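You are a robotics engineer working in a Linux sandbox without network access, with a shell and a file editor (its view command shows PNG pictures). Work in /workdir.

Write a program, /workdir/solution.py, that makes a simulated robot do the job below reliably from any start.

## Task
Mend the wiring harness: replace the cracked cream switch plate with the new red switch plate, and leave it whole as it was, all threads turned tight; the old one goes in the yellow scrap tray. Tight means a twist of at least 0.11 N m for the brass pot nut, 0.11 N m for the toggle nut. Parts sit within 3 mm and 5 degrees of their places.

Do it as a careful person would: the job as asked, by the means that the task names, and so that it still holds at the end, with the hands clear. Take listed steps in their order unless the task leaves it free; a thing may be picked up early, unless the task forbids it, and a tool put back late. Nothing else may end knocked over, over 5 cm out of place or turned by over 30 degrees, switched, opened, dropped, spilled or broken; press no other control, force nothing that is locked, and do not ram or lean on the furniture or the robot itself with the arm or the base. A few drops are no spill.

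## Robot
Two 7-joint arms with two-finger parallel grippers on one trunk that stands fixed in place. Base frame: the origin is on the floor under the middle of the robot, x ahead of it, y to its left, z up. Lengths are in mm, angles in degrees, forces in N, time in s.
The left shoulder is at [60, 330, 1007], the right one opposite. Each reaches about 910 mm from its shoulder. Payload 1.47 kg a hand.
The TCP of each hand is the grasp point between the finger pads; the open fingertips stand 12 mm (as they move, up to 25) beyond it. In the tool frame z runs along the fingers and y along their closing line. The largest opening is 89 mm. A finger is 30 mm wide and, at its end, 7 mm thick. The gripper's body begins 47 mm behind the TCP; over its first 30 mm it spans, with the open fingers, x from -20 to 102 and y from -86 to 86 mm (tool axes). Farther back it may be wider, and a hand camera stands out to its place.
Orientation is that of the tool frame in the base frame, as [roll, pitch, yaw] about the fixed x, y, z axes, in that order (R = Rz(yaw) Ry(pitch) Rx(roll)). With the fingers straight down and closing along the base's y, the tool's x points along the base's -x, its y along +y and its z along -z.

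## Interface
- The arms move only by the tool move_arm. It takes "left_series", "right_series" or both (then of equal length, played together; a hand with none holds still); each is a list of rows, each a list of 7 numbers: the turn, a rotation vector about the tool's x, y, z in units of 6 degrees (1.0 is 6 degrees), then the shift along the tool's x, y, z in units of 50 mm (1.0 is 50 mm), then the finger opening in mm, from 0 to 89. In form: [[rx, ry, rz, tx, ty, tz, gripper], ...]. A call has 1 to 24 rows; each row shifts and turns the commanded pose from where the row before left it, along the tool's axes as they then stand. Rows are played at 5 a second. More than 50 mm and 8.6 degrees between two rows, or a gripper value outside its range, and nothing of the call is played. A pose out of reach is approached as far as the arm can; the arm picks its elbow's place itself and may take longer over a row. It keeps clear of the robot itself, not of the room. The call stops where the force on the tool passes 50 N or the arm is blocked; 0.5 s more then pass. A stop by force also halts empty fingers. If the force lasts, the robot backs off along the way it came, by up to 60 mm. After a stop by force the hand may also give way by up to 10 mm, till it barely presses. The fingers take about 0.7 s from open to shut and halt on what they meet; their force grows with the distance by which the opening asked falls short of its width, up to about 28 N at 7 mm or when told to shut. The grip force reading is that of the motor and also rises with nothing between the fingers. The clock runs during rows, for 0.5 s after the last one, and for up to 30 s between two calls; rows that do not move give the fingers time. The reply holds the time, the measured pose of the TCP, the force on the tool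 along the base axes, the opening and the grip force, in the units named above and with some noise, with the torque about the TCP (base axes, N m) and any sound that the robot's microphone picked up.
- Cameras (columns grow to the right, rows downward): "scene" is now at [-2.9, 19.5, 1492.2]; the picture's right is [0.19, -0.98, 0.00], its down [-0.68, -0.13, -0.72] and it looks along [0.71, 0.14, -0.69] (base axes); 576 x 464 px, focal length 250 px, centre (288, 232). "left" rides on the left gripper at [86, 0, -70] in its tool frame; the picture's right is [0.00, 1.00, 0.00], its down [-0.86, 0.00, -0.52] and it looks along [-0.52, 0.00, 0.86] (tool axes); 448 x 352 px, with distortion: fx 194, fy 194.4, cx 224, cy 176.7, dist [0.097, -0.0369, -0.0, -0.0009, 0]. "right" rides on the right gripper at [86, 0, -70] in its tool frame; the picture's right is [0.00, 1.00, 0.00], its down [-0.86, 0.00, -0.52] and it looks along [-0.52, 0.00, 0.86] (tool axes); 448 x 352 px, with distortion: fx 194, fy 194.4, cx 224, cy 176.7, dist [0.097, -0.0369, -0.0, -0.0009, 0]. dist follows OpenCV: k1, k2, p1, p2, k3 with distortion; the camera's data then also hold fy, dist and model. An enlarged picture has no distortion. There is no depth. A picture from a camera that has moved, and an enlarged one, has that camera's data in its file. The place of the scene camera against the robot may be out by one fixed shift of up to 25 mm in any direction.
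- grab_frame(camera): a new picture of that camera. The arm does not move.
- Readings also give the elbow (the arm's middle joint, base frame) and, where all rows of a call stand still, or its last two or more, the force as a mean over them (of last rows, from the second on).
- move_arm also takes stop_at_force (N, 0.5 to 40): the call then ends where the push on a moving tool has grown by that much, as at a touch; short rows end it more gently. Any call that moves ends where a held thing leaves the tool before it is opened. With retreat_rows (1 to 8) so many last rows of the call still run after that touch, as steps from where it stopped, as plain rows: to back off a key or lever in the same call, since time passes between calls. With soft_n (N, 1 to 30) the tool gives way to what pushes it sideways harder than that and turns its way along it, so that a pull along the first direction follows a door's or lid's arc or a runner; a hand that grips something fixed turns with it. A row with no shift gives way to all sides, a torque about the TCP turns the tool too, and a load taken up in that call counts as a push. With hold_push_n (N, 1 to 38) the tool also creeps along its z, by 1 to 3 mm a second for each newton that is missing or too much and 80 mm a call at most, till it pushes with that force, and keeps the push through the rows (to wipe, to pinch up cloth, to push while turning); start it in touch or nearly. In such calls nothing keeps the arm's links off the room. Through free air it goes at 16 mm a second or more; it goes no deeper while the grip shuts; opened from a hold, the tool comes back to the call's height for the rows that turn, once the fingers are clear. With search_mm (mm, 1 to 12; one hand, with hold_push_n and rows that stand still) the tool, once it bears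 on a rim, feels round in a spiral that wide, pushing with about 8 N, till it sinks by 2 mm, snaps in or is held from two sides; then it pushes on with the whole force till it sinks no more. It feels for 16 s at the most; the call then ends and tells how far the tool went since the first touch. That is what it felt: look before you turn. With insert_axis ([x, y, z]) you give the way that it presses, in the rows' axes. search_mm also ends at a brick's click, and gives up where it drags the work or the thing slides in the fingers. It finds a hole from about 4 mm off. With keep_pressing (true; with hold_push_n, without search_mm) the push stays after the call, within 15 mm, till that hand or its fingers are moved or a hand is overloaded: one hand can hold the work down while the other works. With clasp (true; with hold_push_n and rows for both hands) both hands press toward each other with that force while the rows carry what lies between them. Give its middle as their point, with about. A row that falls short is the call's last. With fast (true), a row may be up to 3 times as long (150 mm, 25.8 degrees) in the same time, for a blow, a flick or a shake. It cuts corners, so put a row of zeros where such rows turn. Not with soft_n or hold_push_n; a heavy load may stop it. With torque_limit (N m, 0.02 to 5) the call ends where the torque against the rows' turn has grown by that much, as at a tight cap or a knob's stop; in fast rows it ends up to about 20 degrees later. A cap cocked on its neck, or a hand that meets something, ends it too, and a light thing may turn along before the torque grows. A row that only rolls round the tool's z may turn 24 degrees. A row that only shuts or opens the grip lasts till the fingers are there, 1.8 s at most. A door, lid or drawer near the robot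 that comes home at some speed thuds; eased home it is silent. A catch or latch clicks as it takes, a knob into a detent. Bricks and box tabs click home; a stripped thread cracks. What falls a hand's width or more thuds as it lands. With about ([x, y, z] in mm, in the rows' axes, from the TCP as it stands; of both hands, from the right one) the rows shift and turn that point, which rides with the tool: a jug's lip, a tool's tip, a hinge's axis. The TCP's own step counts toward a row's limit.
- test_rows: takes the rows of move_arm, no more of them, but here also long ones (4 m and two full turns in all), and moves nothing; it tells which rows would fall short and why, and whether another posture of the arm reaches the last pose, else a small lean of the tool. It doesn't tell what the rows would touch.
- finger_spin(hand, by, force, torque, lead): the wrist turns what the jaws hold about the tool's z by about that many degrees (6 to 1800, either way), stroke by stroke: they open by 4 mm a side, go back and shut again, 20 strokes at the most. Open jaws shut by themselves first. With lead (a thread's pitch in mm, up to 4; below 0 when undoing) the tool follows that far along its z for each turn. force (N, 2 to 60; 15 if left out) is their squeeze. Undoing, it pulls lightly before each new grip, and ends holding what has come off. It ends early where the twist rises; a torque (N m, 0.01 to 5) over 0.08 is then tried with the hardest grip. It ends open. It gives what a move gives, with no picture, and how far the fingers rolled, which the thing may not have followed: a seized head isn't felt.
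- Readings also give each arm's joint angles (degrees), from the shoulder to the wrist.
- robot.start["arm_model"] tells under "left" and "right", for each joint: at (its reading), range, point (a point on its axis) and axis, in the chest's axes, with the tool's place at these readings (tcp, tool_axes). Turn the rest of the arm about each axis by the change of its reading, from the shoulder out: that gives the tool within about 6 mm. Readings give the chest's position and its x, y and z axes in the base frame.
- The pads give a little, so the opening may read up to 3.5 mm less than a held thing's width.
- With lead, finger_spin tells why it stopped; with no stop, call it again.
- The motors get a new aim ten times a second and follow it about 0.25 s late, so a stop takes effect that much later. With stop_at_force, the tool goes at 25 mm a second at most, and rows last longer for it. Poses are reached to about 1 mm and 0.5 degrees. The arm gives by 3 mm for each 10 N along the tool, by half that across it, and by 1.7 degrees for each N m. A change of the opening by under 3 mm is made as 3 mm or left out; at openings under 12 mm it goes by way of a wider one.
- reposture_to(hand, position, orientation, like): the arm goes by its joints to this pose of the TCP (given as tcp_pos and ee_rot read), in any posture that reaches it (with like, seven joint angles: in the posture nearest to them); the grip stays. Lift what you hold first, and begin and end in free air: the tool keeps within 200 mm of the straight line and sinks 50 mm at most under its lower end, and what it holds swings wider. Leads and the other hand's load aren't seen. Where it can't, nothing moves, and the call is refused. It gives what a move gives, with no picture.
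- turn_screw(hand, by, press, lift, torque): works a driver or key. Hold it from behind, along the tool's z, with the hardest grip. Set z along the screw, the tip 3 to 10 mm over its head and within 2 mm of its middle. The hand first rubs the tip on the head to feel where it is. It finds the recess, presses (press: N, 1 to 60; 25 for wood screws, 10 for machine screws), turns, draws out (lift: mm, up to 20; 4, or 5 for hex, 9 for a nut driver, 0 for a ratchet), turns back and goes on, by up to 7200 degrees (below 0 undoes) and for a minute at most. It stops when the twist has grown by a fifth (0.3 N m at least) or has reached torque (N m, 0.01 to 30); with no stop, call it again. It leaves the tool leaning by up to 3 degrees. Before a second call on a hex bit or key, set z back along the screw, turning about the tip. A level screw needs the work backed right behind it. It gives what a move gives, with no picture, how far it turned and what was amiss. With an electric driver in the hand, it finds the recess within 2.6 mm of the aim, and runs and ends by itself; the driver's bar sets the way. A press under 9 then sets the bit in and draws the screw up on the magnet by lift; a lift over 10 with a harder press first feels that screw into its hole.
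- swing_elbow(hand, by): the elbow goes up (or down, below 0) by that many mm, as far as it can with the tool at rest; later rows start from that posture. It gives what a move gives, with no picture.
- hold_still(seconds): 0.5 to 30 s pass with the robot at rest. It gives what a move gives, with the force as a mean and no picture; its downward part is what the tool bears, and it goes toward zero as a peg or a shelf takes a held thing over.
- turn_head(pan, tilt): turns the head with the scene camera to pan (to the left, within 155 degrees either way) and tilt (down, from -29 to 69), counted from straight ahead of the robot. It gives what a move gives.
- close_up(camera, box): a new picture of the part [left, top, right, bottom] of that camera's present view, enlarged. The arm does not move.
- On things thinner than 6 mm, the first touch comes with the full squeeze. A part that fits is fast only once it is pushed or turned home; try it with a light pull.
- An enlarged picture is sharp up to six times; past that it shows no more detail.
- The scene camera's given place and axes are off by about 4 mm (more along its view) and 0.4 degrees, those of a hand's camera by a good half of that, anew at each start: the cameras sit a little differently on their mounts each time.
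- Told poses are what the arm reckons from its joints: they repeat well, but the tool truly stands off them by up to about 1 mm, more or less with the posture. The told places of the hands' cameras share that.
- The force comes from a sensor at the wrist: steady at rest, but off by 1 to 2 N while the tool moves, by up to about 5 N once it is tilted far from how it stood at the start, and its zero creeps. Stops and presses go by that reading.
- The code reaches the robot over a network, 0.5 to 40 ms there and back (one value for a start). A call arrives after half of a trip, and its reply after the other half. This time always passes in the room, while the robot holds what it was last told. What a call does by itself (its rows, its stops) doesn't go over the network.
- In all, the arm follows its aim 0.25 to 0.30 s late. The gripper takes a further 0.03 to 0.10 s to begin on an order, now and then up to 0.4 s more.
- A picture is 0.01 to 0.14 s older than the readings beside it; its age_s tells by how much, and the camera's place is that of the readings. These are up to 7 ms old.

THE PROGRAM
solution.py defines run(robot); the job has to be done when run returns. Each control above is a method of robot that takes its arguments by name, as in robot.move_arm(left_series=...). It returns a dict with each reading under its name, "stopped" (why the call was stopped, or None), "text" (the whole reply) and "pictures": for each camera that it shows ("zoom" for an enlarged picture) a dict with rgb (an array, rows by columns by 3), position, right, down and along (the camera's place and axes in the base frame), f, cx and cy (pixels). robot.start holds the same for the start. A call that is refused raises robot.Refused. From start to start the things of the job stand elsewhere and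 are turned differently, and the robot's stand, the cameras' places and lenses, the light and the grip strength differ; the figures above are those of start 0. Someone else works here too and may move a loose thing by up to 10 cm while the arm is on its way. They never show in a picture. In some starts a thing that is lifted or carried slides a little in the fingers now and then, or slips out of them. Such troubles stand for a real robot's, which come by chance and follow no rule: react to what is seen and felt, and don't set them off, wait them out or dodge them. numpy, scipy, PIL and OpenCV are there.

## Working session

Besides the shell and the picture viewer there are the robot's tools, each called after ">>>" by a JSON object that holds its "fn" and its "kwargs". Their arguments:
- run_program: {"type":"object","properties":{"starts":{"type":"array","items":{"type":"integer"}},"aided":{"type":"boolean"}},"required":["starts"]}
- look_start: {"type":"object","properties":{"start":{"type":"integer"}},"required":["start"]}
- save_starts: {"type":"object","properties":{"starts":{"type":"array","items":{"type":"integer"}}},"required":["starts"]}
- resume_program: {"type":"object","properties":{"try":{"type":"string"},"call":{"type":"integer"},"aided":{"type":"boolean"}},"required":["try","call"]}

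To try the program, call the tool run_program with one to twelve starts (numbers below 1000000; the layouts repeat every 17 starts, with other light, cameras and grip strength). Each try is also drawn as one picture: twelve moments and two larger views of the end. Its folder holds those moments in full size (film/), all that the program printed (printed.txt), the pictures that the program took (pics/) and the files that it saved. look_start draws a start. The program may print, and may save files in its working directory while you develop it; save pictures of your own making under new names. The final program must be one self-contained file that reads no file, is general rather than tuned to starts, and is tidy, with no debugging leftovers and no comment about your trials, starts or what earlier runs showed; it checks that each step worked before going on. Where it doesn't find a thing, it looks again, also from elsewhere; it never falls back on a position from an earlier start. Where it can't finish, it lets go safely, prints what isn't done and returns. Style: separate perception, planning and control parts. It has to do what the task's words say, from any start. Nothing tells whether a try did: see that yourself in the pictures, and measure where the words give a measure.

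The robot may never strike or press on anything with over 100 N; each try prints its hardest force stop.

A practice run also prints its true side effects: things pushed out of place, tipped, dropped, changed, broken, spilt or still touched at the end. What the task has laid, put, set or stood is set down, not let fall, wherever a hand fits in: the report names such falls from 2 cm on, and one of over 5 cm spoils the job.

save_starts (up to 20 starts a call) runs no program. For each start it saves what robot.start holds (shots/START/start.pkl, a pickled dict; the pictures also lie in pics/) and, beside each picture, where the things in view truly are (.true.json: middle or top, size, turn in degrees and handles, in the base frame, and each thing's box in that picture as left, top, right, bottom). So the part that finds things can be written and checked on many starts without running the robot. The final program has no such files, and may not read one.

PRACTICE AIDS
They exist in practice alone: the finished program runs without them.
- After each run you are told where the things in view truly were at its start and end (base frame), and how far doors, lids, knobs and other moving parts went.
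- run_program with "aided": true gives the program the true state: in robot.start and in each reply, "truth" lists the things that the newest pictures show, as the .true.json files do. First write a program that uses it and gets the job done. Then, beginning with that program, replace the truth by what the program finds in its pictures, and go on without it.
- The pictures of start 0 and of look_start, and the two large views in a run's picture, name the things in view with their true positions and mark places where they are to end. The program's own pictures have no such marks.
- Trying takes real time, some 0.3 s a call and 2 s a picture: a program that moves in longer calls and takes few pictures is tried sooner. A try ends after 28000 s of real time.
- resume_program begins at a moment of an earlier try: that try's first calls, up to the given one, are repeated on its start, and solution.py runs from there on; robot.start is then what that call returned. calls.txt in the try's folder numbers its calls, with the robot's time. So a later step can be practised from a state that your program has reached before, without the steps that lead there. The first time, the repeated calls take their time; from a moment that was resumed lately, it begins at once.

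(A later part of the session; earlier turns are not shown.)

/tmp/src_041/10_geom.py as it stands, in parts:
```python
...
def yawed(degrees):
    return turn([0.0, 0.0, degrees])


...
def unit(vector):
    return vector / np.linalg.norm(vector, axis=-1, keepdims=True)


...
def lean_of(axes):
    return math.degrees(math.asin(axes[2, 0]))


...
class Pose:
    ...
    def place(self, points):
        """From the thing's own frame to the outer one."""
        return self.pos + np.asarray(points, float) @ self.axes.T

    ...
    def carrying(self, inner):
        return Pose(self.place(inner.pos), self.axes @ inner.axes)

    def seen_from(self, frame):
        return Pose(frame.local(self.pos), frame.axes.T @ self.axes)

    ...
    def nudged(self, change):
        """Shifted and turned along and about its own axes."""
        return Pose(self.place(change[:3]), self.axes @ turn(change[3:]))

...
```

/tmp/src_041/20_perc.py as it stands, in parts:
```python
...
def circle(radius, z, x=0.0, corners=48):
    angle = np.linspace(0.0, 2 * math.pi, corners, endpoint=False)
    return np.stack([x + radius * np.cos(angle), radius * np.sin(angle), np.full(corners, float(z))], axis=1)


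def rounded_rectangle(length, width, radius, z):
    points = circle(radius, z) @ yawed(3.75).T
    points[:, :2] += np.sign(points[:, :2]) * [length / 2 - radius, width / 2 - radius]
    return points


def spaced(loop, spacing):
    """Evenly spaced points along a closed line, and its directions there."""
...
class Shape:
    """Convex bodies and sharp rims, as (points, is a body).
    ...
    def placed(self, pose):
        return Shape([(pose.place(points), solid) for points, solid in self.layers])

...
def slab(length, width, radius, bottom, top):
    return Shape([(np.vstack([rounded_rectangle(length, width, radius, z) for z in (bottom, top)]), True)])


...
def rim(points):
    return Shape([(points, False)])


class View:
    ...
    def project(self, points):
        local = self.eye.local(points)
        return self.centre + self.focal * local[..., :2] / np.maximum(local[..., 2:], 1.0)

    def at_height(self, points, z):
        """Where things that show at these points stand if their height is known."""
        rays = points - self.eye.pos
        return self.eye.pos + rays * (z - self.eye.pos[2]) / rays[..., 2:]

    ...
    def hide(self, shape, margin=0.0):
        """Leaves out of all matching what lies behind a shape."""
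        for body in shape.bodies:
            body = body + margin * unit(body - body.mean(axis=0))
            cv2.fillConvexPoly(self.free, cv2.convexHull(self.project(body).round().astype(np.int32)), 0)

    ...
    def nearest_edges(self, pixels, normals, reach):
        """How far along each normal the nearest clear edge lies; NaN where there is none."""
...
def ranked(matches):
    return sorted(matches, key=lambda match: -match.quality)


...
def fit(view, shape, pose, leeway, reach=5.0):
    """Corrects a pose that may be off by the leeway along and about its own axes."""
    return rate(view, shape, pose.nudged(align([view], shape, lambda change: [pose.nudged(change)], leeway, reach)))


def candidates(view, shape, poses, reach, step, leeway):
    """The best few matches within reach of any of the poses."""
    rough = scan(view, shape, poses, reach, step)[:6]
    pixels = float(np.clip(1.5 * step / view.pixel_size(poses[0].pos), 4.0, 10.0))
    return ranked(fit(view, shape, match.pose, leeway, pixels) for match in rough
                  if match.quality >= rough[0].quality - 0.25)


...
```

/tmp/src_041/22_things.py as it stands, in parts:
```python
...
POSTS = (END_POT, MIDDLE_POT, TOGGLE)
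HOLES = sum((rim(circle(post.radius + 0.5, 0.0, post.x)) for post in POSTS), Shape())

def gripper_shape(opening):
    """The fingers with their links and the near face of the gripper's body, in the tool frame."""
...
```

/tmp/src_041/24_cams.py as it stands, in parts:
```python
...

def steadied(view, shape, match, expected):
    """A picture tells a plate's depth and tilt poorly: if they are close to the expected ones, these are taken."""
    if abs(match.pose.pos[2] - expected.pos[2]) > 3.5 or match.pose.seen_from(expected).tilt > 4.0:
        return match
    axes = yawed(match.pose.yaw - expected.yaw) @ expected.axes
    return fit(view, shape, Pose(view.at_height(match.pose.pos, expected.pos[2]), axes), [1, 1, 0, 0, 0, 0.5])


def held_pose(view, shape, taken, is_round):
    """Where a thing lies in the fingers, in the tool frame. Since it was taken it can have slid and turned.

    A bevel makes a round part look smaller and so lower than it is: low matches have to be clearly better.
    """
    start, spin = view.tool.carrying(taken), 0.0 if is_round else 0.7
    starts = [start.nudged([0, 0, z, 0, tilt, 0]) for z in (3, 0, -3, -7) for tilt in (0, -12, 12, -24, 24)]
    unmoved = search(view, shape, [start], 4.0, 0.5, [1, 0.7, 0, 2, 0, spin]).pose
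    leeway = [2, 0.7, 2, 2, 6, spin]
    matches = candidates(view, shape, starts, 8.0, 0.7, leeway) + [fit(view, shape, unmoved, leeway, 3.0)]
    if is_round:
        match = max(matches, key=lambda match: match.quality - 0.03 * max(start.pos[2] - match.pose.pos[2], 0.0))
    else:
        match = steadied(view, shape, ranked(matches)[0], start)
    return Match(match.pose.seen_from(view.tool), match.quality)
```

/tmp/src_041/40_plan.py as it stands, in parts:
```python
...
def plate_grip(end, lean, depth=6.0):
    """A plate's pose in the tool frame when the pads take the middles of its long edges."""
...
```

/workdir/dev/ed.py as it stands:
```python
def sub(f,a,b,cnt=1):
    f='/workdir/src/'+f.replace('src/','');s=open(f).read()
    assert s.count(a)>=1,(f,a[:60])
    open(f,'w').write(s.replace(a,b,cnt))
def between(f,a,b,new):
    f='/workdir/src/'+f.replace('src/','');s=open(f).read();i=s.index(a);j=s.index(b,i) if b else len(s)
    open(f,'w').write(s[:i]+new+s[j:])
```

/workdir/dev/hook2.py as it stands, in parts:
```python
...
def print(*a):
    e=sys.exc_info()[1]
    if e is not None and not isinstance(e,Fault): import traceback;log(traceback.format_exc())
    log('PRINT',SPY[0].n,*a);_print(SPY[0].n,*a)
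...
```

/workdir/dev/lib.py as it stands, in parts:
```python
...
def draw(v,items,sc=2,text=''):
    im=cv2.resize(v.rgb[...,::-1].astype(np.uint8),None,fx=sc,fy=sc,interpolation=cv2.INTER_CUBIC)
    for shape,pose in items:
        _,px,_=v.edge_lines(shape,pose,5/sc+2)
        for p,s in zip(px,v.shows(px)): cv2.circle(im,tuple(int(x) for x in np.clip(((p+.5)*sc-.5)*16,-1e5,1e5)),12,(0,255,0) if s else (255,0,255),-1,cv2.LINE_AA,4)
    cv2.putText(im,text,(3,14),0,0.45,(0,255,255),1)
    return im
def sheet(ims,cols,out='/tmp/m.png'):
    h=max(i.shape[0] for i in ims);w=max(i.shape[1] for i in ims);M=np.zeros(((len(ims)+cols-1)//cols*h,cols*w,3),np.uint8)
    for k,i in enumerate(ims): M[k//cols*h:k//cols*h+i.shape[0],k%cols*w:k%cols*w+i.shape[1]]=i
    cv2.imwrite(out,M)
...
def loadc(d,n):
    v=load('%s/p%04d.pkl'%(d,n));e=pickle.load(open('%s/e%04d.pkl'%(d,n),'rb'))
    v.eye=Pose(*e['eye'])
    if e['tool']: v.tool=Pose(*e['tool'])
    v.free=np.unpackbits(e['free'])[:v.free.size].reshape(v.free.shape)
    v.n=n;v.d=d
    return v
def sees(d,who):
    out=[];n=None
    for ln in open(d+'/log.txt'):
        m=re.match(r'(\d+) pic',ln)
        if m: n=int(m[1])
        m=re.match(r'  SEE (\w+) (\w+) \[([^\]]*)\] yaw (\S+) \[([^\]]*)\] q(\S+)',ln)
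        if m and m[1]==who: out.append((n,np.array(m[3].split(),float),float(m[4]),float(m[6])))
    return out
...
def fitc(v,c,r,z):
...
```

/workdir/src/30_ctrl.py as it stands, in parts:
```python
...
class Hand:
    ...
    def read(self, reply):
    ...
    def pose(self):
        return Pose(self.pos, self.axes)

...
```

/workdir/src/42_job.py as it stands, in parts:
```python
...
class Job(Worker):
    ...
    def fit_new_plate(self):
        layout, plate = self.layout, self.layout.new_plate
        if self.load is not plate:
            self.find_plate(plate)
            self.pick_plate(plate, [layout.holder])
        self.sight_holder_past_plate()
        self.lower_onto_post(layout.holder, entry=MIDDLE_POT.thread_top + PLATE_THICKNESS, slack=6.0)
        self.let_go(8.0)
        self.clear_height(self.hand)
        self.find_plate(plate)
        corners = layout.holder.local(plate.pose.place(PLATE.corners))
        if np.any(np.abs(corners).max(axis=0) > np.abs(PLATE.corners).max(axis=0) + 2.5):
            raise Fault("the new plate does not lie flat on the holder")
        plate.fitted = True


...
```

```bash
cd /workdir; grep -E "SEE|search_mm|went since|TRIAL|stopped in|TRUTH swi" runs/043_start37/log.txt | cut -c1-150 | awk '/TRUTH/{t=$2;next} {print $0, (/SEE look|search_mm|TRIAL/? t:"")}' | sed 's/F \[.*op/op/; s/hold_push_n.: 4.0, //' | head -120
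```

```text
  SEE look held_pose [-12.48   0.62  22.06] yaw -179.8 [  0.17 -43.05  -0.13] q0.93 swipla[549,29,998]/-90/1
  SEE sight_holder_past_plate search [586.27  -9.85 944.  ] yaw 90.0 [ 0.  0. -0.] q0.79 
  SEE sight_stems search [587.12 -10.81 944.  ] yaw 90.0 [ 0.  0. -0.] q0.77 
     >> stopped in row 8 (left hand): touch 
15 l3 {''search_mm': 2.0} t591 [586.4, -5.1, 964.6] [-179.7, -43.4, -91.3] j7 -98.2 op 38.1 28.3 swipla[590,-10,956]/-90/2
     >> the left tool went since the first touch: [-1.3, 0.2, -1.9] 
     >> stopped in row 3 (left hand): it sank and bears again, or is held from two sides 
PRINT 16 TRIAL 0 0 0 1 ok z -3.8 from 4 swipla[588,-9,943]/-89/0
  SEE look held_pose [-9.76  0.31 19.42] yaw 179.2 [ -0.21 -45.     0.54] q0.89 swipla[547,29,996]/-89/0
  SEE sight_holder_past_plate search [584.93  -9.12 944.  ] yaw 90.2 [ 0.  0. -0.] q0.77 
     >> stopped in row 6 (left hand): touch 
35 l3 {''search_mm': 2.0} t631 [586.5, -2.4, 975.8] [-179.5, -46.0, -91.1] j7 -99.9 op 38.1 28.0 swipla[588,-8,955]/-90/3
     >> the left tool went since the first touch: [0.6, 0.2, -0.1] 
37 l3 {''search_mm': 3.0} t639 [586.4, -5.2, 964.5] [-179.6, -44.1, -90.3] j7 -98.2 op 38.1 28.4 swipla[588,-8,955]/-90/2
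     >> the left tool went since the first touch: [0.1, -2.4, -11.7] 
     >> stopped in row 3 (left hand): it sank and bears again, or is held from two sides 
PRINT 38 TRIAL 0 0 0 0 ok z 0.8 from 23 swipla[588,-10,944]/-90/1
  SEE look held_pose [-10.15   0.64  19.03] yaw 179.5 [ -0.13 -45.     0.31] q0.94 swipla[545,31,996]/-90/1
  SEE sight_holder_past_plate search [584.55  -8.7  944.  ] yaw 90.2 [0. 0. 0.] q0.74 
     >> stopped in row 5 (left hand): touch 
51 l3 {''search_mm': 2.0} t670 [586.1, -4.4, 964.3] [-180.0, -44.9, -89.7] j7 -98.6 op 38.1 27.7 swipla[589,-8,955]/-90/1
     >> the left tool went since the first touch: [-1.2, -1.8, -11.9] 
     >> stopped in row 3 (left hand): it sank and bears again, or is held from two sides 
PRINT 52 TRIAL 2 0 0 0 ok z -0.3 from 45 swipla[588,-9,943]/-90/0
  SEE look held_pose [-13.11   0.5   21.71] yaw 179.7 [ -0.05 -42.79   0.25] q0.93 swipla[545,31,997]/-90/0
  SEE sight_holder_past_plate search [584.47  -8.78 944.  ] yaw 90.2 [ 0.  0. -0.] q0.75 
     >> stopped in row 12 (left hand): touch 
63 l3 {''search_mm': 2.0} t692 [586.6, -4.9, 964.6] [179.0, -43.6, -89.5] j7 -96.2 op 38.1 27.9 swipla[586,-8,965]/-90/0
     >> the left tool went since the first touch: [2.7, -1.0, -11.9] 
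     >> stopped in row 3 (left hand): it sank and bears again, or is held from two sides 
PRINT 64 TRIAL -2 0 0 0 ok z -3.7 from 59 swipla[589,-9,944]/-90/1
  SEE look held_pose [-9.96  0.49 19.23] yaw 179.8 [ -0.06 -45.     0.16] q0.91 swipla[545,29,996]/-90/1
  SEE sight_holder_past_plate search [584.74  -8.8  944.  ] yaw 90.2 [0. 0. 0.] q0.74 
     >> stopped in row 11 (left hand): touch 
75 l3 {''search_mm': 2.0} t712 [585.9, -1.8, 975.8] [179.9, -46.7, -89.7] j7 -99.4 op 38.1 27.9 swipla[587,-5,971]/-90/2
     >> the left tool went since the first touch: [0.2, -1.4, -14.4] 
     >> stopped in row 3 (left hand): it sank and bears again, or is held from two sides 
77 l3 {''search_mm': 3.0} t723 [586.0, -4.9, 964.2] [-179.5, -43.9, -90.3] j7 -97.4 op 38.1 27.8 swipla[588,-8,955]/-90/0
     >> the left tool went since the first touch: [0.4, -2.5, -11.6] 
     >> stopped in row 3 (left hand): it sank and bears again, or is held from two sides 
PRINT 78 TRIAL 0 2 0 0 ok z -0.1 from 71 swipla[588,-9,944]/-90/1
  SEE look held_pose [-13.24   0.45  21.71] yaw -180.0 [  0.02 -42.06  -0.  ] q0.93 swipla[545,32,997]/-90/1
  SEE sight_holder_past_plate search [584.63  -8.48 944.  ] yaw 90.2 [ 0.  0. -0.] q0.74 
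     >> stopped in row 9 (left hand): touch 
96 l3 {''search_mm': 2.0} t748 [586.0, -5.6, 964.7] [-179.5, -42.3, -90.5] j7 -95.2 op 38.1 27.6 swipla[588,-9,955]/-90/2
     >> the left tool went since the first touch: [0.7, 0.0, -11.2] 
     >> stopped in row 3 (left hand): it sank and bears again, or is held from two sides 
PRINT 97 TRIAL 0 -2 0 0 ok z -3.7 from 85 swipla[588,-9,944]/-90/1
  SEE look held_pose [-9.14  0.54 20.02] yaw 179.8 [ -0.05 -45.     0.13] q0.83 swipla[545,29,996]/-90/0
  SEE sight_holder_past_plate search [584.83  -8.88 944.  ] yaw 90.2 [0. 0. 0.] q0.73 
     >> stopped in row 13 (left hand): touch 
108 l3 {''search_mm': 2.0} t774 [585.5, -5.2, 964.5] [-179.1, -43.6, -90.1] j7 -96.7 op 38.1 27.9 swipla[587,-8,966]/-89/3
     >> the left tool went since the first touch: [0.9, -2.6, -11.6] 
     >> stopped in row 3 (left hand): it sank and bears again, or is held from two sides 
PRINT 109 TRIAL 0 0 1 0 ok z 0.9 from 104 swipla[588,-10,945]/-89/1
  SEE look held_pose [-13.02   0.58  21.64] yaw 179.7 [  0.06 -42.04   0.25] q0.93 swipla[546,33,997]/-90/1
  SEE sight_holder_past_plate search [584.5   -8.49 944.  ] yaw 90.2 [ 0.  0. -0.] q0.74 
     >> stopped in row 8 (left hand): touch 
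124 l3 {''search_mm': 2.0} t804 [586.0, -5.8, 964.9] [-179.6, -41.1, -89.8] j7 -92.9 op 38.1 27.2 swipla[587,-8,957]/-91/2
     >> the left tool went since the first touch: [0.8, -2.2, -12.6] 
     >> stopped in row 3 (left hand): it sank and bears again, or is held from two sides 
PRINT 125 TRIAL 0 0 -1 0 ok z -3.4 from 116 swipla[588,-9,944]/-90/1
  SEE look held_pose [-15.27   0.41  23.95] yaw -179.8 [  0.18 -38.42  -0.13] q0.92 swipla[545,29,994]/-90/1
  SEE sight_holder_past_plate search [584.67  -8.66 944.  ] yaw 90.2 [0. 0. 0.] q0.73 
     >> stopped in row 10 (left hand): touch 
138 l3 {''search_mm': 2.0} t826 [584.1, -5.0, 979.7] [-179.2, -38.6, -90.6] j7 -88.9 op 38.1 27.4 swipla[590,-8,955]/-90/0
     >> the left tool went since the first touch: [-4.1, 0.5, -0.1] 
     >> stopped in row 3 (left hand): it sank and bears again, or is held from two sides 
140 l3 {''search_mm': 3.0} t837 [586.4, -6.8, 967.8] [179.9, -38.8, -90.2] j7 -89.3 op 38.1 26.7 swipla[586,-8,955]/-90/0
     >> the left tool went since the first touch: [2.0, -1.5, -11.9] 
     >> stopped in row 3 (left hand): it sank and bears again, or is held from two sides 
PRINT 141 TRIAL 3 0 0 0 ok z -4.1 from 132 swipla[588,-9,944]/-90/0
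  SEE look held_pose [-12.68   0.55  22.1 ] yaw 179.9 [ -0.03 -39.12   0.09] q0.91 swipla[545,26,993]/-89/0
  SEE sight_holder_past_plate search [584.79  -8.62 944.  ] yaw 90.2 [0. 0. 0.] q0.71 
     >> stopped in row 11 (left hand): touch 
152 l3 {''search_mm': 2.0} t855 [584.9, -4.5, 979.3] [-180.0, -40.0, -88.3] j7 -88.9 op 38.1 26.7 swipla[585,-7,969]/-90/1
     >> the left tool went since the first touch: [1.9, -0.4, -13.1] 
     >> stopped in row 3 (left hand): it sank and bears again, or is held from two sides 
154 l3 {''search_mm': 3.0} t863 [585.9, -6.9, 967.9] [-179.8, -38.4, -89.9] j7 -88.6 op 38.1 27.7 swipla[587,-8,955]/-90/0
     >> the left tool went since the first touch: [0.7, -2.1, -11.8] 
     >> stopped in row 3 (left hand): it sank and bears again, or is held from two sides 
PRINT 155 TRIAL -3 0 0 0 ok z -1.0 from 148 swipla[588,-9,944]/-90/1
  SEE look held_pose [-12.55   0.58  22.16] yaw 179.9 [ -0.15 -39.07  -0.01] q0.91 swipla[545,28,994]/-90/1
  SEE sight_holder_past_plate search [584.88  -8.78 944.  ] yaw 90.2 [ 0.  0. -0.] q0.74 
     >> stopped in row 11 (left hand): touch 
166 l3 {''search_mm': 2.0} t883 [585.0, -5.4, 979.3] [-179.7, -40.0, -90.1] j7 -89.8 op 38.1 27.0 swipla[588,-4,969]/-90/2
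     >> the left tool went since the first touch: [-0.6, -4.0, -14.3] 
     >> stopped in row 3 (left hand): it sank and bears again, or is held from two sides 
168 l3 {''search_mm': 3.0} t891 [585.7, -7.8, 967.7] [-179.2, -38.2, -90.3] j7 -88.5 op 38.1 27.3 swipla[587,-8,955]/-90/0
     >> the left tool went since the first touch: [0.3, -2.2, -11.7] 
     >> stopped in row 3 (left hand): it sank and bears again, or is held from two sides 
PRINT 169 TRIAL 0 3 0 0 ok z -0.7 from 162 swipla[588,-10,944]/-90/1
  SEE look held_pose [-12.49   0.56  22.07] yaw 179.9 [ -0.11 -38.83   0.04] q0.91 swipla[545,27,994]/-90/1
  SEE sight_holder_past_plate search [584.53  -8.98 944.  ] yaw 90.2 [ 0.  0. -0.] q0.74 
     >> stopped in row 7 (left hand): touch 
186 l3 {''search_mm': 2.0} t915 [585.8, -7.6, 967.2] [-179.9, -38.8, -89.9] j7 -88.7 op 38.1 27.5 swipla[587,-10,955]/-90/1
     >> the left tool went since the first touch: [0.1, 0.3, -11.5] 
     >> stopped in row 3 (left hand): it sank and bears again, or is held from two sides 
PRINT 187 TRIAL 0 -3 0 0 ok z -1.8 from 176 swipla[588,-10,943]/-90/0
```

```bash
cd /workdir; cat > /tmp/hp.py <<'EOF'
exec(open('/workdir/dev/lib.py').read())
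d='/workdir/runs/043_start37'
ims=[]
for n,p,yaw,q in sees(d,'look'):
    v=loadc(d,n);v.free=np.pad(np.ones(v.size[::-1] - 4, np.uint8), 2);v.hide(gripper_shape(38).placed(v.tool))
    T=[t for t in v.p['truth'] if 'red' in t['name']][0]
    g=max((plate_grip(e,45) for e in (0,180)),key=lambda g:v.tool.carrying(g).axes[1,0]);st=v.tool.carrying(g)
    line='%d true %s %s nominal %s|'%(n,T['centre'],T.get('tilt'),st.pos)
    for w in (38,37.2,36.4):
        sh=slab(132+w,w,w/2,-2,0)+HOLES
        m=ranked(candidates(v,sh,[st.nudged([0,0,z,0,t,0]) for z in (0,-3) for t in (0,6,-6)],8,0.7,[2,.7,2,2,6,.7]))[0]
        line+=' %s %.1f q%.2f'%(m.pose.pos,m.pose.tilt,m.quality)
        if w==38 and len(ims)<2: ims.append(draw(v,[(sh,m.pose)],2))
    print(line)
sheet(ims[:1],1)
EOF
python3 /tmp/hp.py
```

```text
Traceback (most recent call last):
  File "/tmp/hp.py", line 7, in <module>
    g=max((plate_grip(e,45) for e in (0,180)),key=lambda g:v.tool.carrying(g).axes[1,0]);st=v.tool.carrying(g)
  File "/tmp/hp.py", line 7, in <genexpr>
    g=max((plate_grip(e,45) for e in (0,180)),key=lambda g:v.tool.carrying(g).axes[1,0]);st=v.tool.carrying(g)
           ^^^^^^^^^^
NameError: name 'plate_grip' is not defined
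```

View /tmp/m.png

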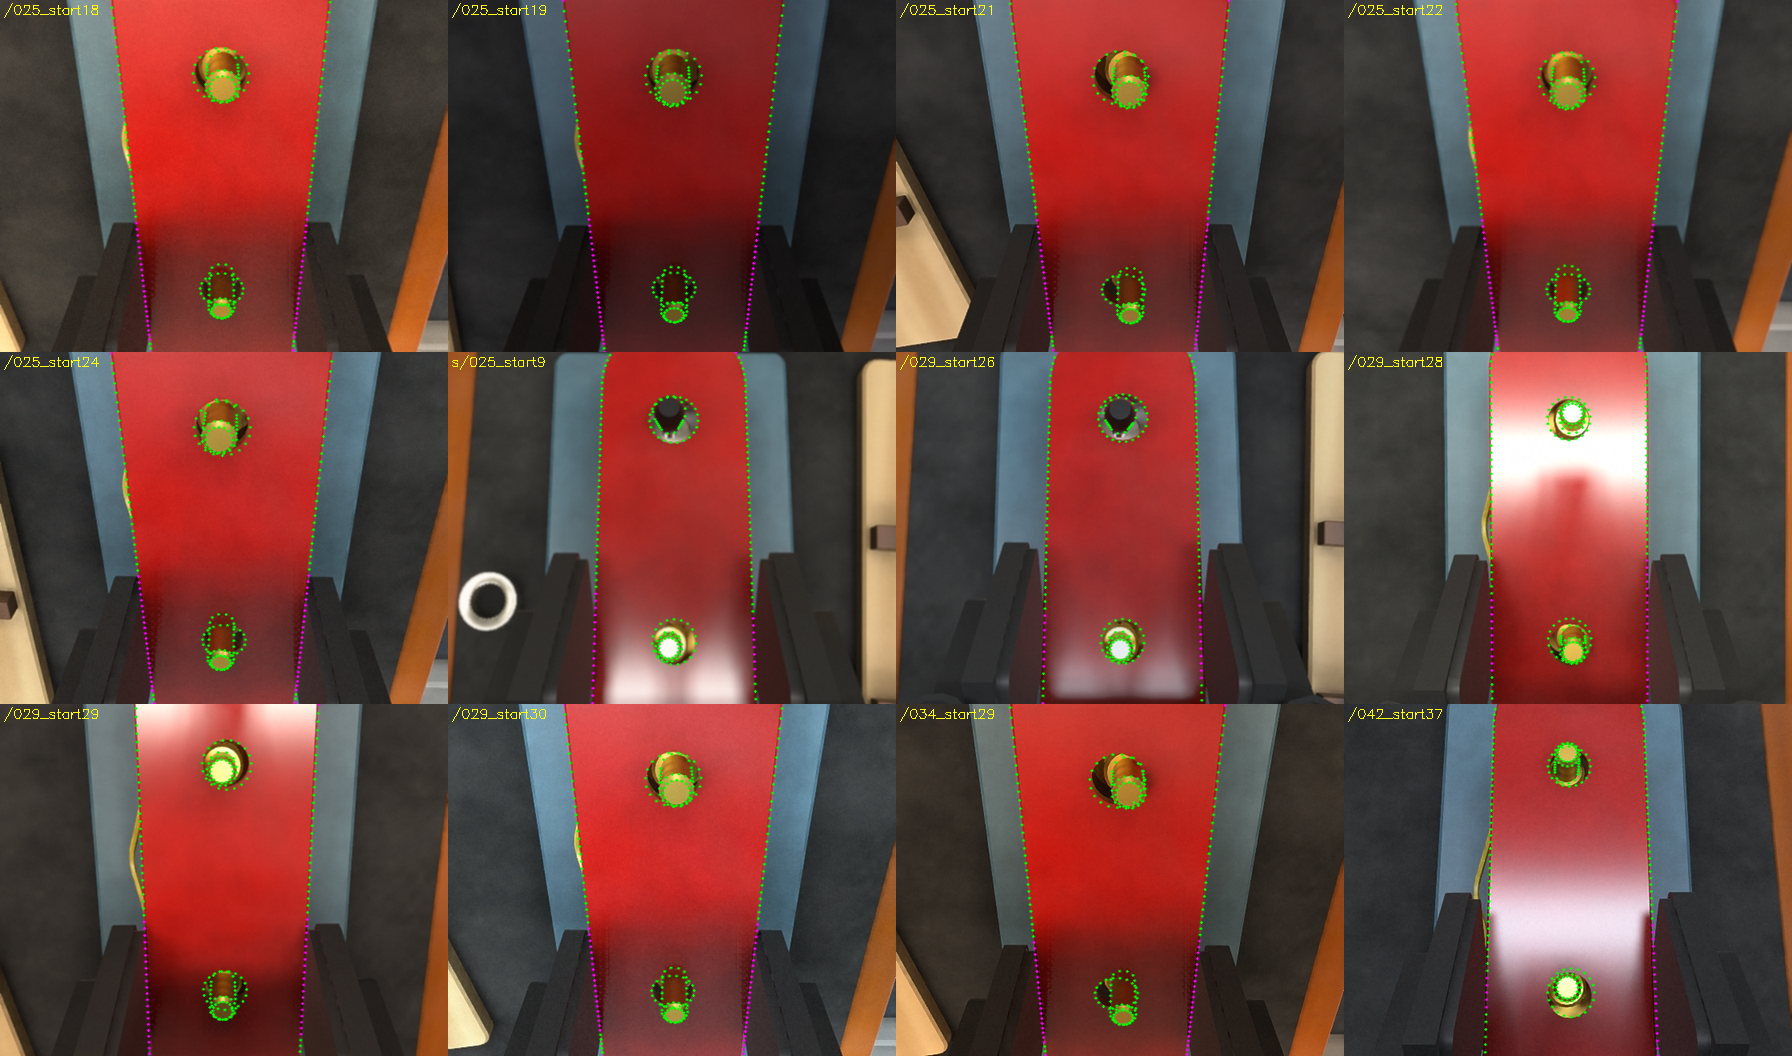

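```bash
cd /workdir; sed -i "1a exec(open('/workdir/src/40_plan.py').read())" /tmp/hp.py; python3 /tmp/hp.py
```

```text
4 true [549.0, 29.0, 998.0] 1 nominal [547.19  28.61 997.51]| [546.58  28.42 993.31] 2.2 q0.93 [546.67  29.14 995.59] 1.9 q0.92 [546.66  29.02 998.97] 1.1 q0.92
23 true [547.0, 29.0, 996.0] 0 nominal [544.87  27.91 996.18]| [544.52  28.29 993.64] 0.9 q0.94 [544.5   29.27 995.3 ] 1.4 q0.92 [544.45  29.   998.47] 0.3 q0.92
45 true [545.0, 31.0, 996.0] 1 nominal [543.43  29.99 995.68]| [542.88  30.25 991.78] 2.8 q0.94 [542.88  30.16 994.79] 1.3 q0.94 [543.09  31.19 996.91] 1.5 q0.93
59 true [545.0, 31.0, 997.0] 0 nominal [543.5   30.17 995.99]| [543.07  30.22 994.28] 0.0 q0.93 [543.05  30.25 995.83] 0.5 q0.93 [543.26  31.31 998.25] 0.4 q0.92
71 true [545.0, 29.0, 996.0] 1 nominal [543.01  28.16 995.81]| [542.54  28.88 991.52] 2.0 q0.93 [542.54  29.58 994.55] 1.1 q0.94 [542.55  29.33 998.13] 1.4 q0.92
85 true [545.0, 32.0, 997.0] 1 nominal [543.4   30.54 996.39]| [542.94  30.99 992.32] 2.8 q0.93 [542.85  30.69 996.32] 0.5 q0.93 [542.92  31.74 998.84] 0.6 q0.92
104 true [545.0, 29.0, 996.0] 0 nominal [542.78  28.19 995.72]| [542.29  28.2  994.69] 0.6 q0.92 [542.32  28.37 995.77] 0.7 q0.93 [542.21  29.29 998.27] 0.8 q0.91
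116 true [546.0, 33.0, 997.0] 1 nominal [543.51  31.62 996.27]| [542.99  32.07 992.05] 3.6 q0.93 [542.94  32.87 995.29] 2.4 q0.94 [543.02  32.82 997.89] 1.4 q0.93
132 true [545.0, 29.0, 994.0] 1 nominal [542.72  28.26 995.53]| [542.22  28.22 992.03] 0.0 q0.92 [542.23  28.4  993.97] 0.0 q0.92 [542.28  29.37 996.61] 0.0 q0.91
148 true [545.0, 26.0, 993.0] 0 nominal [542.71  24.5  995.41]| [542.13  24.72 991.76] 0.9 q0.92 [542.31  24.56 993.17] 1.5 q0.90 [542.27  25.55 996.27] 1.8 q0.91
162 true [545.0, 28.0, 994.0] 1 nominal [543.3   26.17 995.75]| [542.76  26.15 992.67] 0.5 q0.91 [542.76  26.15 994.01] 0.8 q0.91 [542.83  27.17 996.94] 1.0 q0.91
176 true [545.0, 27.0, 994.0] 1 nominal [543.14  25.97 995.44]| [542.6   25.91 991.73] 0.0 q0.91 [542.65  26.07 993.59] 0.4 q0.91 [542.72  27.14 995.86] 0.4 q0.91
```

View /tmp/m.png

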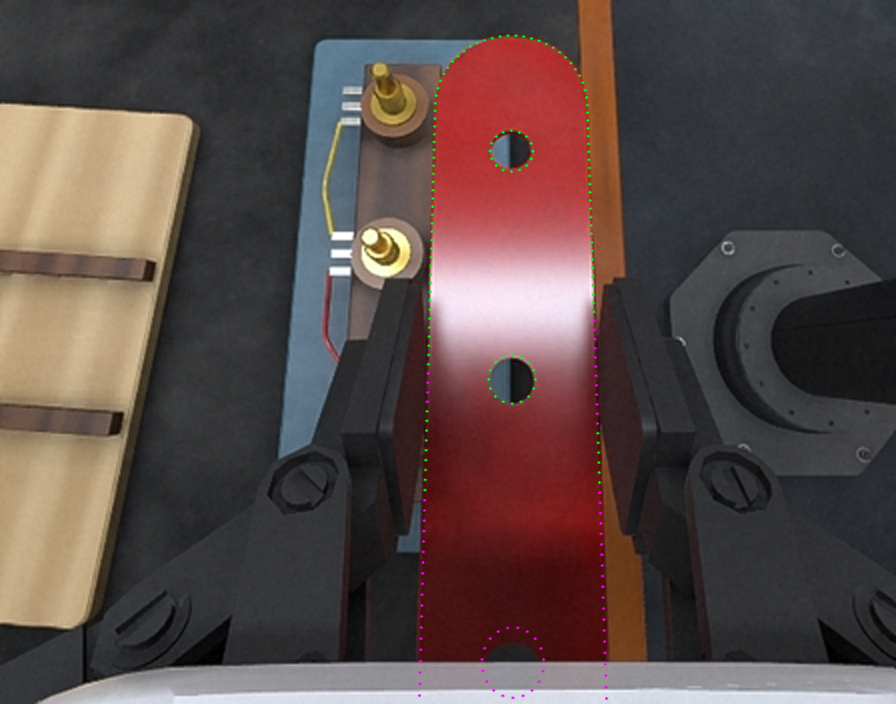

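```bash
cd /workdir; cat > /tmp/pw.py <<'EOF'
exec(open('/workdir/dev/lib.py').read())
def sized(v,P):
    x=np.array([0,0,0,170.,38.])
    for w in (4,3,2.5,2,2):
        def pts(x):
            base=spaced(rounded_rectangle(170,38,19,0),2.0)[0]
            q=base.copy();end=np.abs(base[:,0])>66
            q[:,1]*=x[4]/38;q[:,0]=np.where(end,np.sign(base[:,0])*((np.abs(base[:,0])-66)*x[4]/38+(x[3]-x[4])/2),base[:,0])
            return v.project(P.nudged([x[0],x[1],0,0,0,x[2]]).place(q))
        px=pts(x);t=unit(np.roll(px,-1,0)-np.roll(px,1,0));nm=t[:,::-1]*[1,-1]
        o=v.nearest_edges(px,nm,w);ok=np.isfinite(o)
        J=np.stack([((pts(x+0.01*e)-px)*nm).sum(1)/.01 for e in np.eye(5)],1);s=np.zeros(5)
        for _ in range(5):
            W=1/(1+((o[ok]-J[ok]@s)/(0.4*w))**2);s=np.linalg.lstsq(J[ok]*W[:,None],o[ok]*W,rcond=None)[0]
        x=x+s
    hs=[fitc(v,P.place([p.x,0,0]),p.radius+.5,P.pos[2]) for p in POSTS]
    return x[3:],[round(h[2],2) for h in hs],round(np.linalg.norm(hs[0][:2]-hs[2][:2]),1)
for d in sorted(glob.glob('/workdir/runs/02[59]*')+glob.glob('/workdir/runs/04[2]*')):
    for who in ('sight_plate','find_plate','pick_plate'):
        for n,p,yaw,q in sees(d,who):
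            if abs(p[2]-917)>4: continue
            v=loadc(d,n);P=Pose(v.at_height(p,917.),yawed(yaw))
            print(d[-12:],who,n,'lean %.0f'%lean_of(v.tool.axes),'z %.1f'%p[2],*sized(v,P))
EOF
python3 /tmp/pw.py
```

```text
/025_start18 find_plate 321 lean -0 z 917.5 [169.14  38.11] [np.float64(4.34), np.float64(4.47), np.float64(5.97)] 110.3
/025_start18 pick_plate 324 lean -0 z 917.1 [169.24  38.06] [np.float64(4.62), np.float64(4.59), np.float64(5.84)] 110.5
/025_start19 find_plate 324 lean 0 z 916.6 [169.95  38.03] [np.float64(4.37), np.float64(4.47), np.float64(5.97)] 110.3
/025_start19 pick_plate 328 lean 0 z 917.3 [170.66  38.07] [np.float64(4.65), np.float64(4.64), np.float64(5.86)] 110.9
/025_start21 find_plate 325 lean 0 z 917.4 [169.63  39.36] [np.float64(4.58), np.float64(4.59), np.float64(5.99)] 110.2
/025_start21 pick_plate 328 lean 1 z 917.0 [169.13  38.06] [np.float64(4.63), np.float64(4.7), np.float64(5.98)] 110.2
/025_start22 find_plate 326 lean -0 z 916.0 [169.18  37.76] [np.float64(4.24), np.float64(4.36), np.float64(5.94)] 110.3
/025_start22 pick_plate 329 lean -0 z 916.4 [169.83  37.8 ] [np.float64(4.59), np.float64(4.5), np.float64(5.71)] 110.2
/025_start24 find_plate 320 lean 0 z 916.7 [168.17  37.94] [np.float64(4.44), np.float64(4.53), np.float64(5.93)] 109.5
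/025_start24 pick_plate 323 lean -1 z 917.0 [170.21  38.  ] [np.float64(4.58), np.float64(4.68), np.float64(5.95)] 110.6
s/025_start9 find_plate 337 lean -0 z 914.1 [169.75  37.52] [np.float64(4.79), np.float64(4.69), np.float64(5.93)] 110.1
s/025_start9 pick_plate 342 lean 47 z 915.9 [4361293.81      37.67] [np.float64(5.25), np.float64(4.72), np.float64(5.94)] 109.2
/029_start26 find_plate 339 lean 0 z 913.6 [169.35  37.5 ] [np.float64(4.81), np.float64(4.72), np.float64(5.91)] 109.8
/029_start26 pick_plate 344 lean 46 z 916.3 [ 2.92e+08 -4.53e+00] [np.float64(5.25), np.float64(4.77), np.float64(5.95)] 109.4
/029_start28 find_plate 325 lean 0 z 915.5 [169.4   37.79] [np.float64(4.63), np.float64(4.67), np.float64(6.1)] 109.7
/029_start28 pick_plate 337 lean 30 z 916.8 [-1.85e+09  3.75e+01] [np.float64(4.78), np.float64(4.74), np.float64(6.35)] 109.5
/029_start29 find_plate 337 lean 0 z 917.7 [169.48  38.14] [np.float64(4.74), np.float64(4.55), np.float64(5.86)] 110.3
/029_start29 pick_plate 340 lean 16 z 917.4 [170.02  38.14] [np.float64(4.77), np.float64(4.38), np.float64(5.98)] 110.6
/029_start30 find_plate 321 lean -0 z 917.1 [169.26  38.05] [np.float64(4.57), np.float64(4.6), np.float64(6.0)] 110.2
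/029_start30 pick_plate 324 lean -1 z 917.0 [169.97  38.01] [np.float64(4.6), np.float64(4.73), np.float64(5.98)] 110.6
/042_start37 sight_plate 28 lean 0 z 916.6 [170.14  38.29] [np.float64(4.86), np.float64(4.75), np.float64(5.98)] 110.7
/042_start37 pick_plate 31 lean 44 z 917.5 [-3270645.08       38.04] [np.float64(4.69), np.float64(4.88), np.float64(6.35)] 109.9
```

```bash
cd /workdir; cat > /tmp/hp.py <<'EOF'
exec(open('/workdir/dev/lib.py').read())
exec(open('/workdir/src/40_plan.py').read())
R={}
for d in sorted(glob.glob('/workdir/runs/02[59]*')+glob.glob('/workdir/runs/04[23]*')):
  for n,p,yaw,q in sees(d,'sight_holder_past_plate'):
    v=loadc(d,n);v.free=np.pad(np.ones(v.size[::-1] - 4, np.uint8), 2);v.hide(gripper_shape(38).placed(v.tool))
    T=[t for t in v.p['truth'] or [] if 'red' in t['name']]
    if not T: continue
    T=T[0];lean=round(lean_of(v.tool.axes)/15)*15.
    g=max((plate_grip(e,lean) for e in (0,180)),key=lambda g:v.tool.carrying(g).axes[1,0]);st=v.tool.carrying(g)
    line='%s %d l%d true %s %s nom %.1f|'%(d[-11:],n,lean,T['centre'],T.get('tilt'),st.pos[2])
    for w,e in ((38,0.5),(38,0.1),(37.6,0.1),(37.2,0.1)):
        sh=slab(131.6+w,w,w/2,-2,0)+sum((rim(circle(post.radius + e, 0.0, post.x)) for post in POSTS), Shape())
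        m=ranked(candidates(v,sh,[st.nudged([0,0,z,0,t,0]) for z in (0,-3) for t in (0,6,-6)],8,0.7,[2,.7,2,2,6,.7]))[0]
        line+=' y%.1f z%.1f t%.1f q%.2f|'%(m.pose.pos[1]-T['centre'][1],m.pose.pos[2]-T['centre'][2]-1,m.pose.tilt,m.quality)
    print(line)
EOF
python3 /tmp/hp.py
```

```text
025_start18 335 l0 true [395.0, -11.0, 999.0] 0 nom 999.8| y0.6 z-0.7 t0.5 q0.88| y0.4 z-1.1 t0.5 q0.88| y0.6 z0.3 t0.4 q0.88| y0.2 z0.9 t0.5 q0.89|
025_start19 339 l0 true [497.0, -111.0, 999.0] 0 nom 1000.2| y-0.4 z-0.5 t1.2 q0.84| y-0.1 z-0.5 t0.0 q0.82| y-0.3 z0.0 t0.0 q0.84| y-0.8 z0.6 t0.5 q0.85|
025_start21 339 l0 true [448.0, -62.0, 999.0] 0 nom 999.3| y0.9 z-0.9 t0.4 q0.90| y0.8 z-1.1 t0.6 q0.90| y0.7 z0.0 t0.0 q0.90| y0.5 z0.5 t0.7 q0.90|
025_start22 340 l0 true [498.0, -111.0, 999.0] 0 nom 1000.7| y0.1 z-0.3 t0.5 q0.85| y0.0 z-0.9 t0.8 q0.84| y0.2 z0.2 t0.5 q0.84| y-0.4 z0.9 t0.6 q0.84|
025_start24 334 l0 true [446.0, -111.0, 998.0] 0 nom 999.3| y0.8 z-0.4 t1.4 q0.86| y0.8 z-1.1 t1.3 q0.85| y0.7 z0.3 t0.6 q0.85| y0.4 z0.7 t1.0 q0.85|
/025_start9 353 l45 true [598.0, -49.0, 995.0] 0 nom 997.1| y-1.6 z-2.1 t2.5 q0.92| y-1.0 z-1.7 t1.8 q0.96| y-1.2 z-0.4 t1.3 q0.95| y-1.4 z1.8 t0.0 q0.94|
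029_start26 355 l45 true [598.0, -49.0, 996.0] 0 nom 996.6| y1.5 z-4.1 t3.0 q0.95| y1.2 z-2.6 t2.1 q0.95| y1.3 z-1.6 t1.6 q0.96| y1.2 z-0.5 t1.1 q0.96|
029_start28 348 l30 true [547.0, -32.0, 995.0] 0 nom 995.5| y-1.0 z-1.4 t0.0 q0.95| y-0.4 z-1.6 t1.4 q0.95| y-0.3 z-1.6 t2.3 q0.95| y-0.2 z-0.1 t1.9 q0.96|
029_start29 352 l15 true [497.0, 3.0, 997.0] 0 nom 996.9| y-0.8 z-1.5 t0.2 q0.89| y-0.4 z-1.5 t0.4 q0.93| y-0.4 z-0.3 t0.0 q0.92| y-0.6 z0.4 t0.0 q0.92|
029_start30 335 l0 true [397.0, -108.0, 998.0] 0 nom 1000.1| y0.7 z-0.2 t1.0 q0.89| y1.0 z0.0 t0.7 q0.88| y0.6 z0.6 t0.8 q0.88| y0.3 z1.1 t1.0 q0.89|
042_start37 42 l45 true [549.0, 30.0, 998.0] 0 nom 997.6| y-0.4 z-5.4 t2.9 q0.93| y-0.2 z-3.8 t2.0 q0.93| y-0.2 z-3.9 t2.3 q0.94| y-0.1 z-2.1 t1.1 q0.94|
043_start37 4 l45 true [549.0, 29.0, 998.0] 1 nom 997.5| y-0.7 z-5.4 t2.0 q0.93| y-0.3 z-5.2 t2.4 q0.93| y-0.4 z-4.3 t2.1 q0.94| y-0.3 z-2.7 t1.2 q0.94|
043_start37 23 l45 true [547.0, 29.0, 996.0] 0 nom 996.2| y-0.8 z-2.7 t0.2 q0.94| y-0.3 z-3.5 t1.8 q0.94| y-0.4 z-2.1 t0.9 q0.94| y-0.3 z-1.8 t0.9 q0.93|
043_start37 45 l45 true [545.0, 31.0, 996.0] 1 nom 995.7| y-0.6 z-5.4 t3.5 q0.92| y-0.4 z-2.9 t1.8 q0.95| y-0.4 z-2.8 t1.9 q0.95| y-0.2 z-2.5 t2.2 q0.94|
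043_start37 59 l45 true [545.0, 31.0, 997.0] 0 nom 996.0| y-0.4 z-5.8 t2.2 q0.92| y-0.3 z-2.9 t0.2 q0.95| y-0.2 z-3.3 t0.9 q0.94| y-0.1 z-3.2 t1.2 q0.94|
043_start37 71 l45 true [545.0, 29.0, 996.0] 1 nom 995.8| y-0.2 z-5.2 t1.9 q0.93| y-0.1 z-2.0 t0.5 q0.94| y-0.0 z-2.7 t0.8 q0.93| y-0.0 z-2.2 t0.6 q0.94|
043_start37 85 l45 true [545.0, 32.0, 997.0] 1 nom 996.4| y-1.0 z-5.8 t3.1 q0.93| y-0.8 z-3.0 t1.3 q0.94| y-0.8 z-3.3 t1.7 q0.94| y-0.7 z-2.6 t1.4 q0.94|
043_start37 104 l45 true [545.0, 29.0, 996.0] 0 nom 995.7| y-0.2 z-5.4 t2.4 q0.92| y-0.2 z-2.1 t0.0 q0.93| y-0.1 z-2.8 t1.0 q0.94| y-0.0 z-2.1 t0.7 q0.93|
043_start37 116 l45 true [546.0, 33.0, 997.0] 1 nom 996.3| y-0.9 z-6.1 t4.0 q0.93| y-0.8 z-2.6 t1.5 q0.94| y-0.7 z-3.3 t2.3 q0.94| y-0.6 z-2.7 t2.1 q0.94|
043_start37 132 l45 true [545.0, 29.0, 994.0] 1 nom 995.5| y-0.7 z-2.8 t0.0 q0.93| y-0.0 z-3.1 t1.2 q0.94| y-0.1 z-2.1 t0.3 q0.94| y0.1 z-2.7 t1.5 q0.93|
043_start37 148 l45 true [545.0, 26.0, 993.0] 0 nom 995.4| y-1.2 z-2.2 t0.5 q0.92| y-0.7 z-2.2 t0.0 q0.93| y-0.9 z-0.6 t1.1 q0.93| y-1.2 z-0.1 t1.6 q0.94|
043_start37 162 l45 true [545.0, 28.0, 994.0] 1 nom 995.8| y-1.7 z-2.2 t0.4 q0.92| y-1.2 z-2.0 t0.1 q0.94| y-1.1 z-1.6 t0.4 q0.94| y-1.1 z-1.0 t0.0 q0.94|
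043_start37 176 l45 true [545.0, 27.0, 994.0] 1 nom 995.4| y-1.0 z-2.3 t0.0 q0.91| y-0.4 z-2.3 t0.7 q0.95| y-0.6 z-1.6 t0.0 q0.94| y-0.7 z-0.6 t0.4 q0.93|
```

```bash
cd /workdir; python3 - <<'EOF'
exec(open('dev/ed.py').read())
sub('22_things.py','post.radius + 0.5, 0.0, post.x','post.radius + 0.1, 0.0, post.x')
between('24_cams.py','def steadied(','def held_pose(','''def steadied(view, shape, match, expected):
    """A picture tells a plate's depth and tilt poorly: the expected ones are taken if they match about as well."""
    if abs(match.pose.pos[2] - expected.pos[2]) > 4.5 or match.pose.seen_from(expected).tilt > 4.0:
        return match
    axes = yawed(match.pose.yaw - expected.yaw) @ expected.axes
    steady = fit(view, shape, Pose(view.at_height(match.pose.pos, expected.pos[2]), axes), [1, 1, 0, 0, 0, 0.5])
    return steady if steady.quality > match.quality - 0.04 else match


''')
sub('42_job.py','PLATE_THICKNESS, slack=6.0)','PLATE_THICKNESS, slack=4.0)')
EOF
for s in 32 33 35 43; do echo == $s; cat runs/041_start$s/printed.txt; done; cat dev/im.py; ls runs/041_start43/pics | wc -l; awk '/STEP.*take off a washer/{c++} c==1' runs/029_start26/log.txt | cut -c1-170 | head -40
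```

```text
== 32
brass pot nut: tight with 0.20 N m
put back a brass pot nut: the fingers closed to 5.6 mm where 17 mm were expected
brass pot nut: tight with 0.20 N m
toggle nut: tight with 0.24 N m
Done.
== 33
brass pot nut: tight with 0.20 N m
brass pot nut: tight with 0.20 N m
put back a toggle nut: it slipped out of the fingers
put back a toggle nut: the fingers do not get down round the toggle nut
toggle nut: tight with 0.25 N m
Done.
== 35
take off a washer: the fingers closed to 30.7 mm where 26 mm were expected
brass pot nut: tight with 0.21 N m
brass pot nut: tight with 0.19 N m
toggle nut: tight with 0.19 N m
Done.
== 43
take off a knob: the bench is not bare there
take off a knob: the bench is not bare there
take off a toggle nut: the bench is not bare there
take off a washer: the fingers closed to 30.4 mm where 26 mm were expected
take off a washer: the fingers closed to 30.8 mm where 26 mm were expected
brass pot nut: tight with 0.21 N m
brass pot nut: tight with 0.18 N m
toggle nut: tight with 0.24 N m
Done.
import sys,cv2,numpy as np,glob
d=sys.argv[1];cols=int(sys.argv[2]);sc=float(sys.argv[3])
ims=[]
for n in sys.argv[4:]:
    f=glob.glob('/workdir/runs/%s/pics/%03d_*.png'%(d,int(n)))[0]
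    im=cv2.resize(cv2.imread(f),None,fx=sc,fy=sc,interpolation=cv2.INTER_CUBIC if sc>1 else cv2.INTER_AREA)
    cv2.putText(im,n,(3,14),0,0.45,(0,255,0),1);ims.append(im)
h=max(i.shape[0] for i in ims);w=max(i.shape[1] for i in ims)
M=np.zeros(((len(ims)+cols-1)//cols*h,cols*w,3),np.uint8)
for k,i in enumerate(ims): M[k//cols*h:k//cols*h+i.shape[0],k%cols*w:k%cols*w+i.shape[1]]=i
cv2.imwrite('/tmp/m.png',M)
106
STEP 258 take off a washer
259 l4  t422 [633.0, 122.4, 1099.4] [180.0, 0.0, -89.9] j7 -72.5 F [-0.3, -0.3, -0.3] Tz 0.01 op 29.6 0.2
260 l12  t425 [280.7, 340.3, 1199.7] [180.0, 0.0, -89.9] j7 -77.4 F [-0.3, -0.4, -0.2] Tz 0.0 op 29.6 0.0
261 r14  t429 [640.8, -75.7, 1006.0] [180.0, -0.1, 89.8] j7 -59.0 F [0.1, -0.2, 0.7] Tz 0.01 op 35.5 0.1
262 pic right
  SEE sight_post search [640.87  -8.38 943.74] yaw 90.0 [0. 0. 0.] q0.81
263 r2  t430 [641.1, -63.2, 1004.2] [-179.9, -0.1, 89.9] j7 -58.1 F [-0.1, -0.5, 0.1] Tz 0.0 op 35.5 0.0
264 r reposture_to  t430 [641.2, -62.3, 1005.1] [-179.9, -0.1, 89.9] j7 -58.0 F [0.0, -0.3, 0.0] Tz 0.0 op 35.5 0.0
265 r12 {'stop_at_force': 3.0} t433 [640.8, -62.6, 971.6] [-180.0, -0.1, 89.8] j7 -57.5 F [-0.1, -0.4, 0.0] Tz 0.0 op 35.5 0.1
266 r7 {'stop_at_force': 2.0} t435 [640.7, -62.4, 968.0] [-179.9, -0.1, 89.9] j7 -57.5 F [0.0, -0.4, 0.7] Tz 0.01 op 35.9 0.3
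     >> stopped in row 6 (right hand): touch
     TRUTH drewas[640,-10,947]/-90/2 drewas[640,-64,947]/-93/2 swipla[640,-10,944]/-90/2
267 r1  t436 [640.9, -62.3, 969.0] [-179.9, -0.1, 89.9] j7 -57.5 F [0.0, -0.4, 0.1] Tz 0.0 op 35.5 0.0
     TRUTH drewas[640,-10,946]/-90/0 drewas[640,-64,946]/-93/0 swipla[640,-10,943]/-90/0
268 r1  t437 [640.9, -62.2, 969.4] [-179.9, -0.1, 89.9] j7 -57.5 F [0.0, -0.4, 0.7] Tz 0.0 op 26.1 28.3
     TRUTH drewas[640,-10,947]/-90/0 drewas[641,-64,947]/-94/0
269 r6 {'stop_at_force': 8.0} t438 [641.1, -62.3, 981.5] [180.0, -0.1, 89.9] j7 -57.7 F [0.0, -0.6, 0.4] Tz 0.0 op 26.1 28.1
     TRUTH drewas[640,-10,946]/-90/0 drewas[641,-64,959]/-94/0
270 r4 {'stop_at_force': 8.0} t440 [640.9, -62.5, 998.8] [-179.9, -0.1, 89.9] j7 -58.0 F [0.1, -0.6, -0.1] Tz 0.0 op 26.1 27.7
     TRUTH drewas[641,-64,976]/-94/0
271 r1  t441 [641.0, -63.0, 1006.1] [-179.9, -0.1, 89.9] j7 -58.1 F [0.0, -0.7, -0.2] Tz 0.01 op 26.1 27.9
     TRUTH drewas[641,-65,983]/-94/0
272 r2  t442 [640.8, -62.8, 1006.8] [-179.9, -0.1, 89.9] j7 -58.1 F [0.0, -0.3, 0.1] Tz 0.0 op 26.1 27.5
     TRUTH drewas[641,-64,984]/-94/0
273 r11  t444 [647.6, -424.8, 1006.2] [180.0, -0.1, 89.9] j7 -94.6 F [0.1, -0.8, -0.1] Tz 0.01 op 26.1 27.3
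     TRUTH drewas[647,-426,983]/-94/0
274 r12 {'stop_at_force': 5.0} t447 [647.3, -424.4, 950.3] [180.0, -0.1, 89.9] j7 -94.2 F [0.3, -0.3, 0.1] Tz 0.01 op 26.1 28.5
     TRUTH drewas[647,-426,928]/-94/0
275 r7 {'stop_at_force': 3.0} t449 [647.5, -424.3, 931.1] [180.0, -0.1, 89.9] j7 -93.9 F [-0.1, -0.3, 0.0] Tz 0.01 op 26.1 27.9
     TRUTH drewas[647,-426,908]/-94/0
276 r10 {'stop_at_force': 2.0} t452 [647.5, -424.6, 924.9] [180.0, -0.1, 89.9] j7 -93.9 F [0.0, -0.3, 0.5] Tz -0.01 op 26.1 27.9
     >> stopped in row 9 (right hand): touch
     TRUTH drewas[647,-426,902]/-94/0
277 r1  t452 [647.6, -424.6, 924.9] [180.0, -0.1, 89.9] j7 -93.9 F [-0.2, -0.2, 0.5] Tz 0.0 op 26.1 27.6
278 r1  t453 [647.5, -424.6, 924.9] [180.0, -0.1, 89.9] j7 -93.9 F [0.2, -0.5, 0.2] Tz 0.0 op 34.7 0.0
279 r3  t454 [647.8, -423.6, 955.7] [180.0, -0.1, 89.9] j7 -94.2 F [0.3, -0.4, -0.1] Tz 0.0 op 34.7 0.1
280 r2  t455 [647.6, -424.8, 959.5] [180.0, -0.1, 89.9] j7 -94.3 F [0.1, -0.5, 0.1] Tz 0.0 op 34.7 0.1
281 pic right
  SEE sight_part search [ 648.17 -424.04  899.81] yaw 0.0 [0. 0. 0.] q0.97
```

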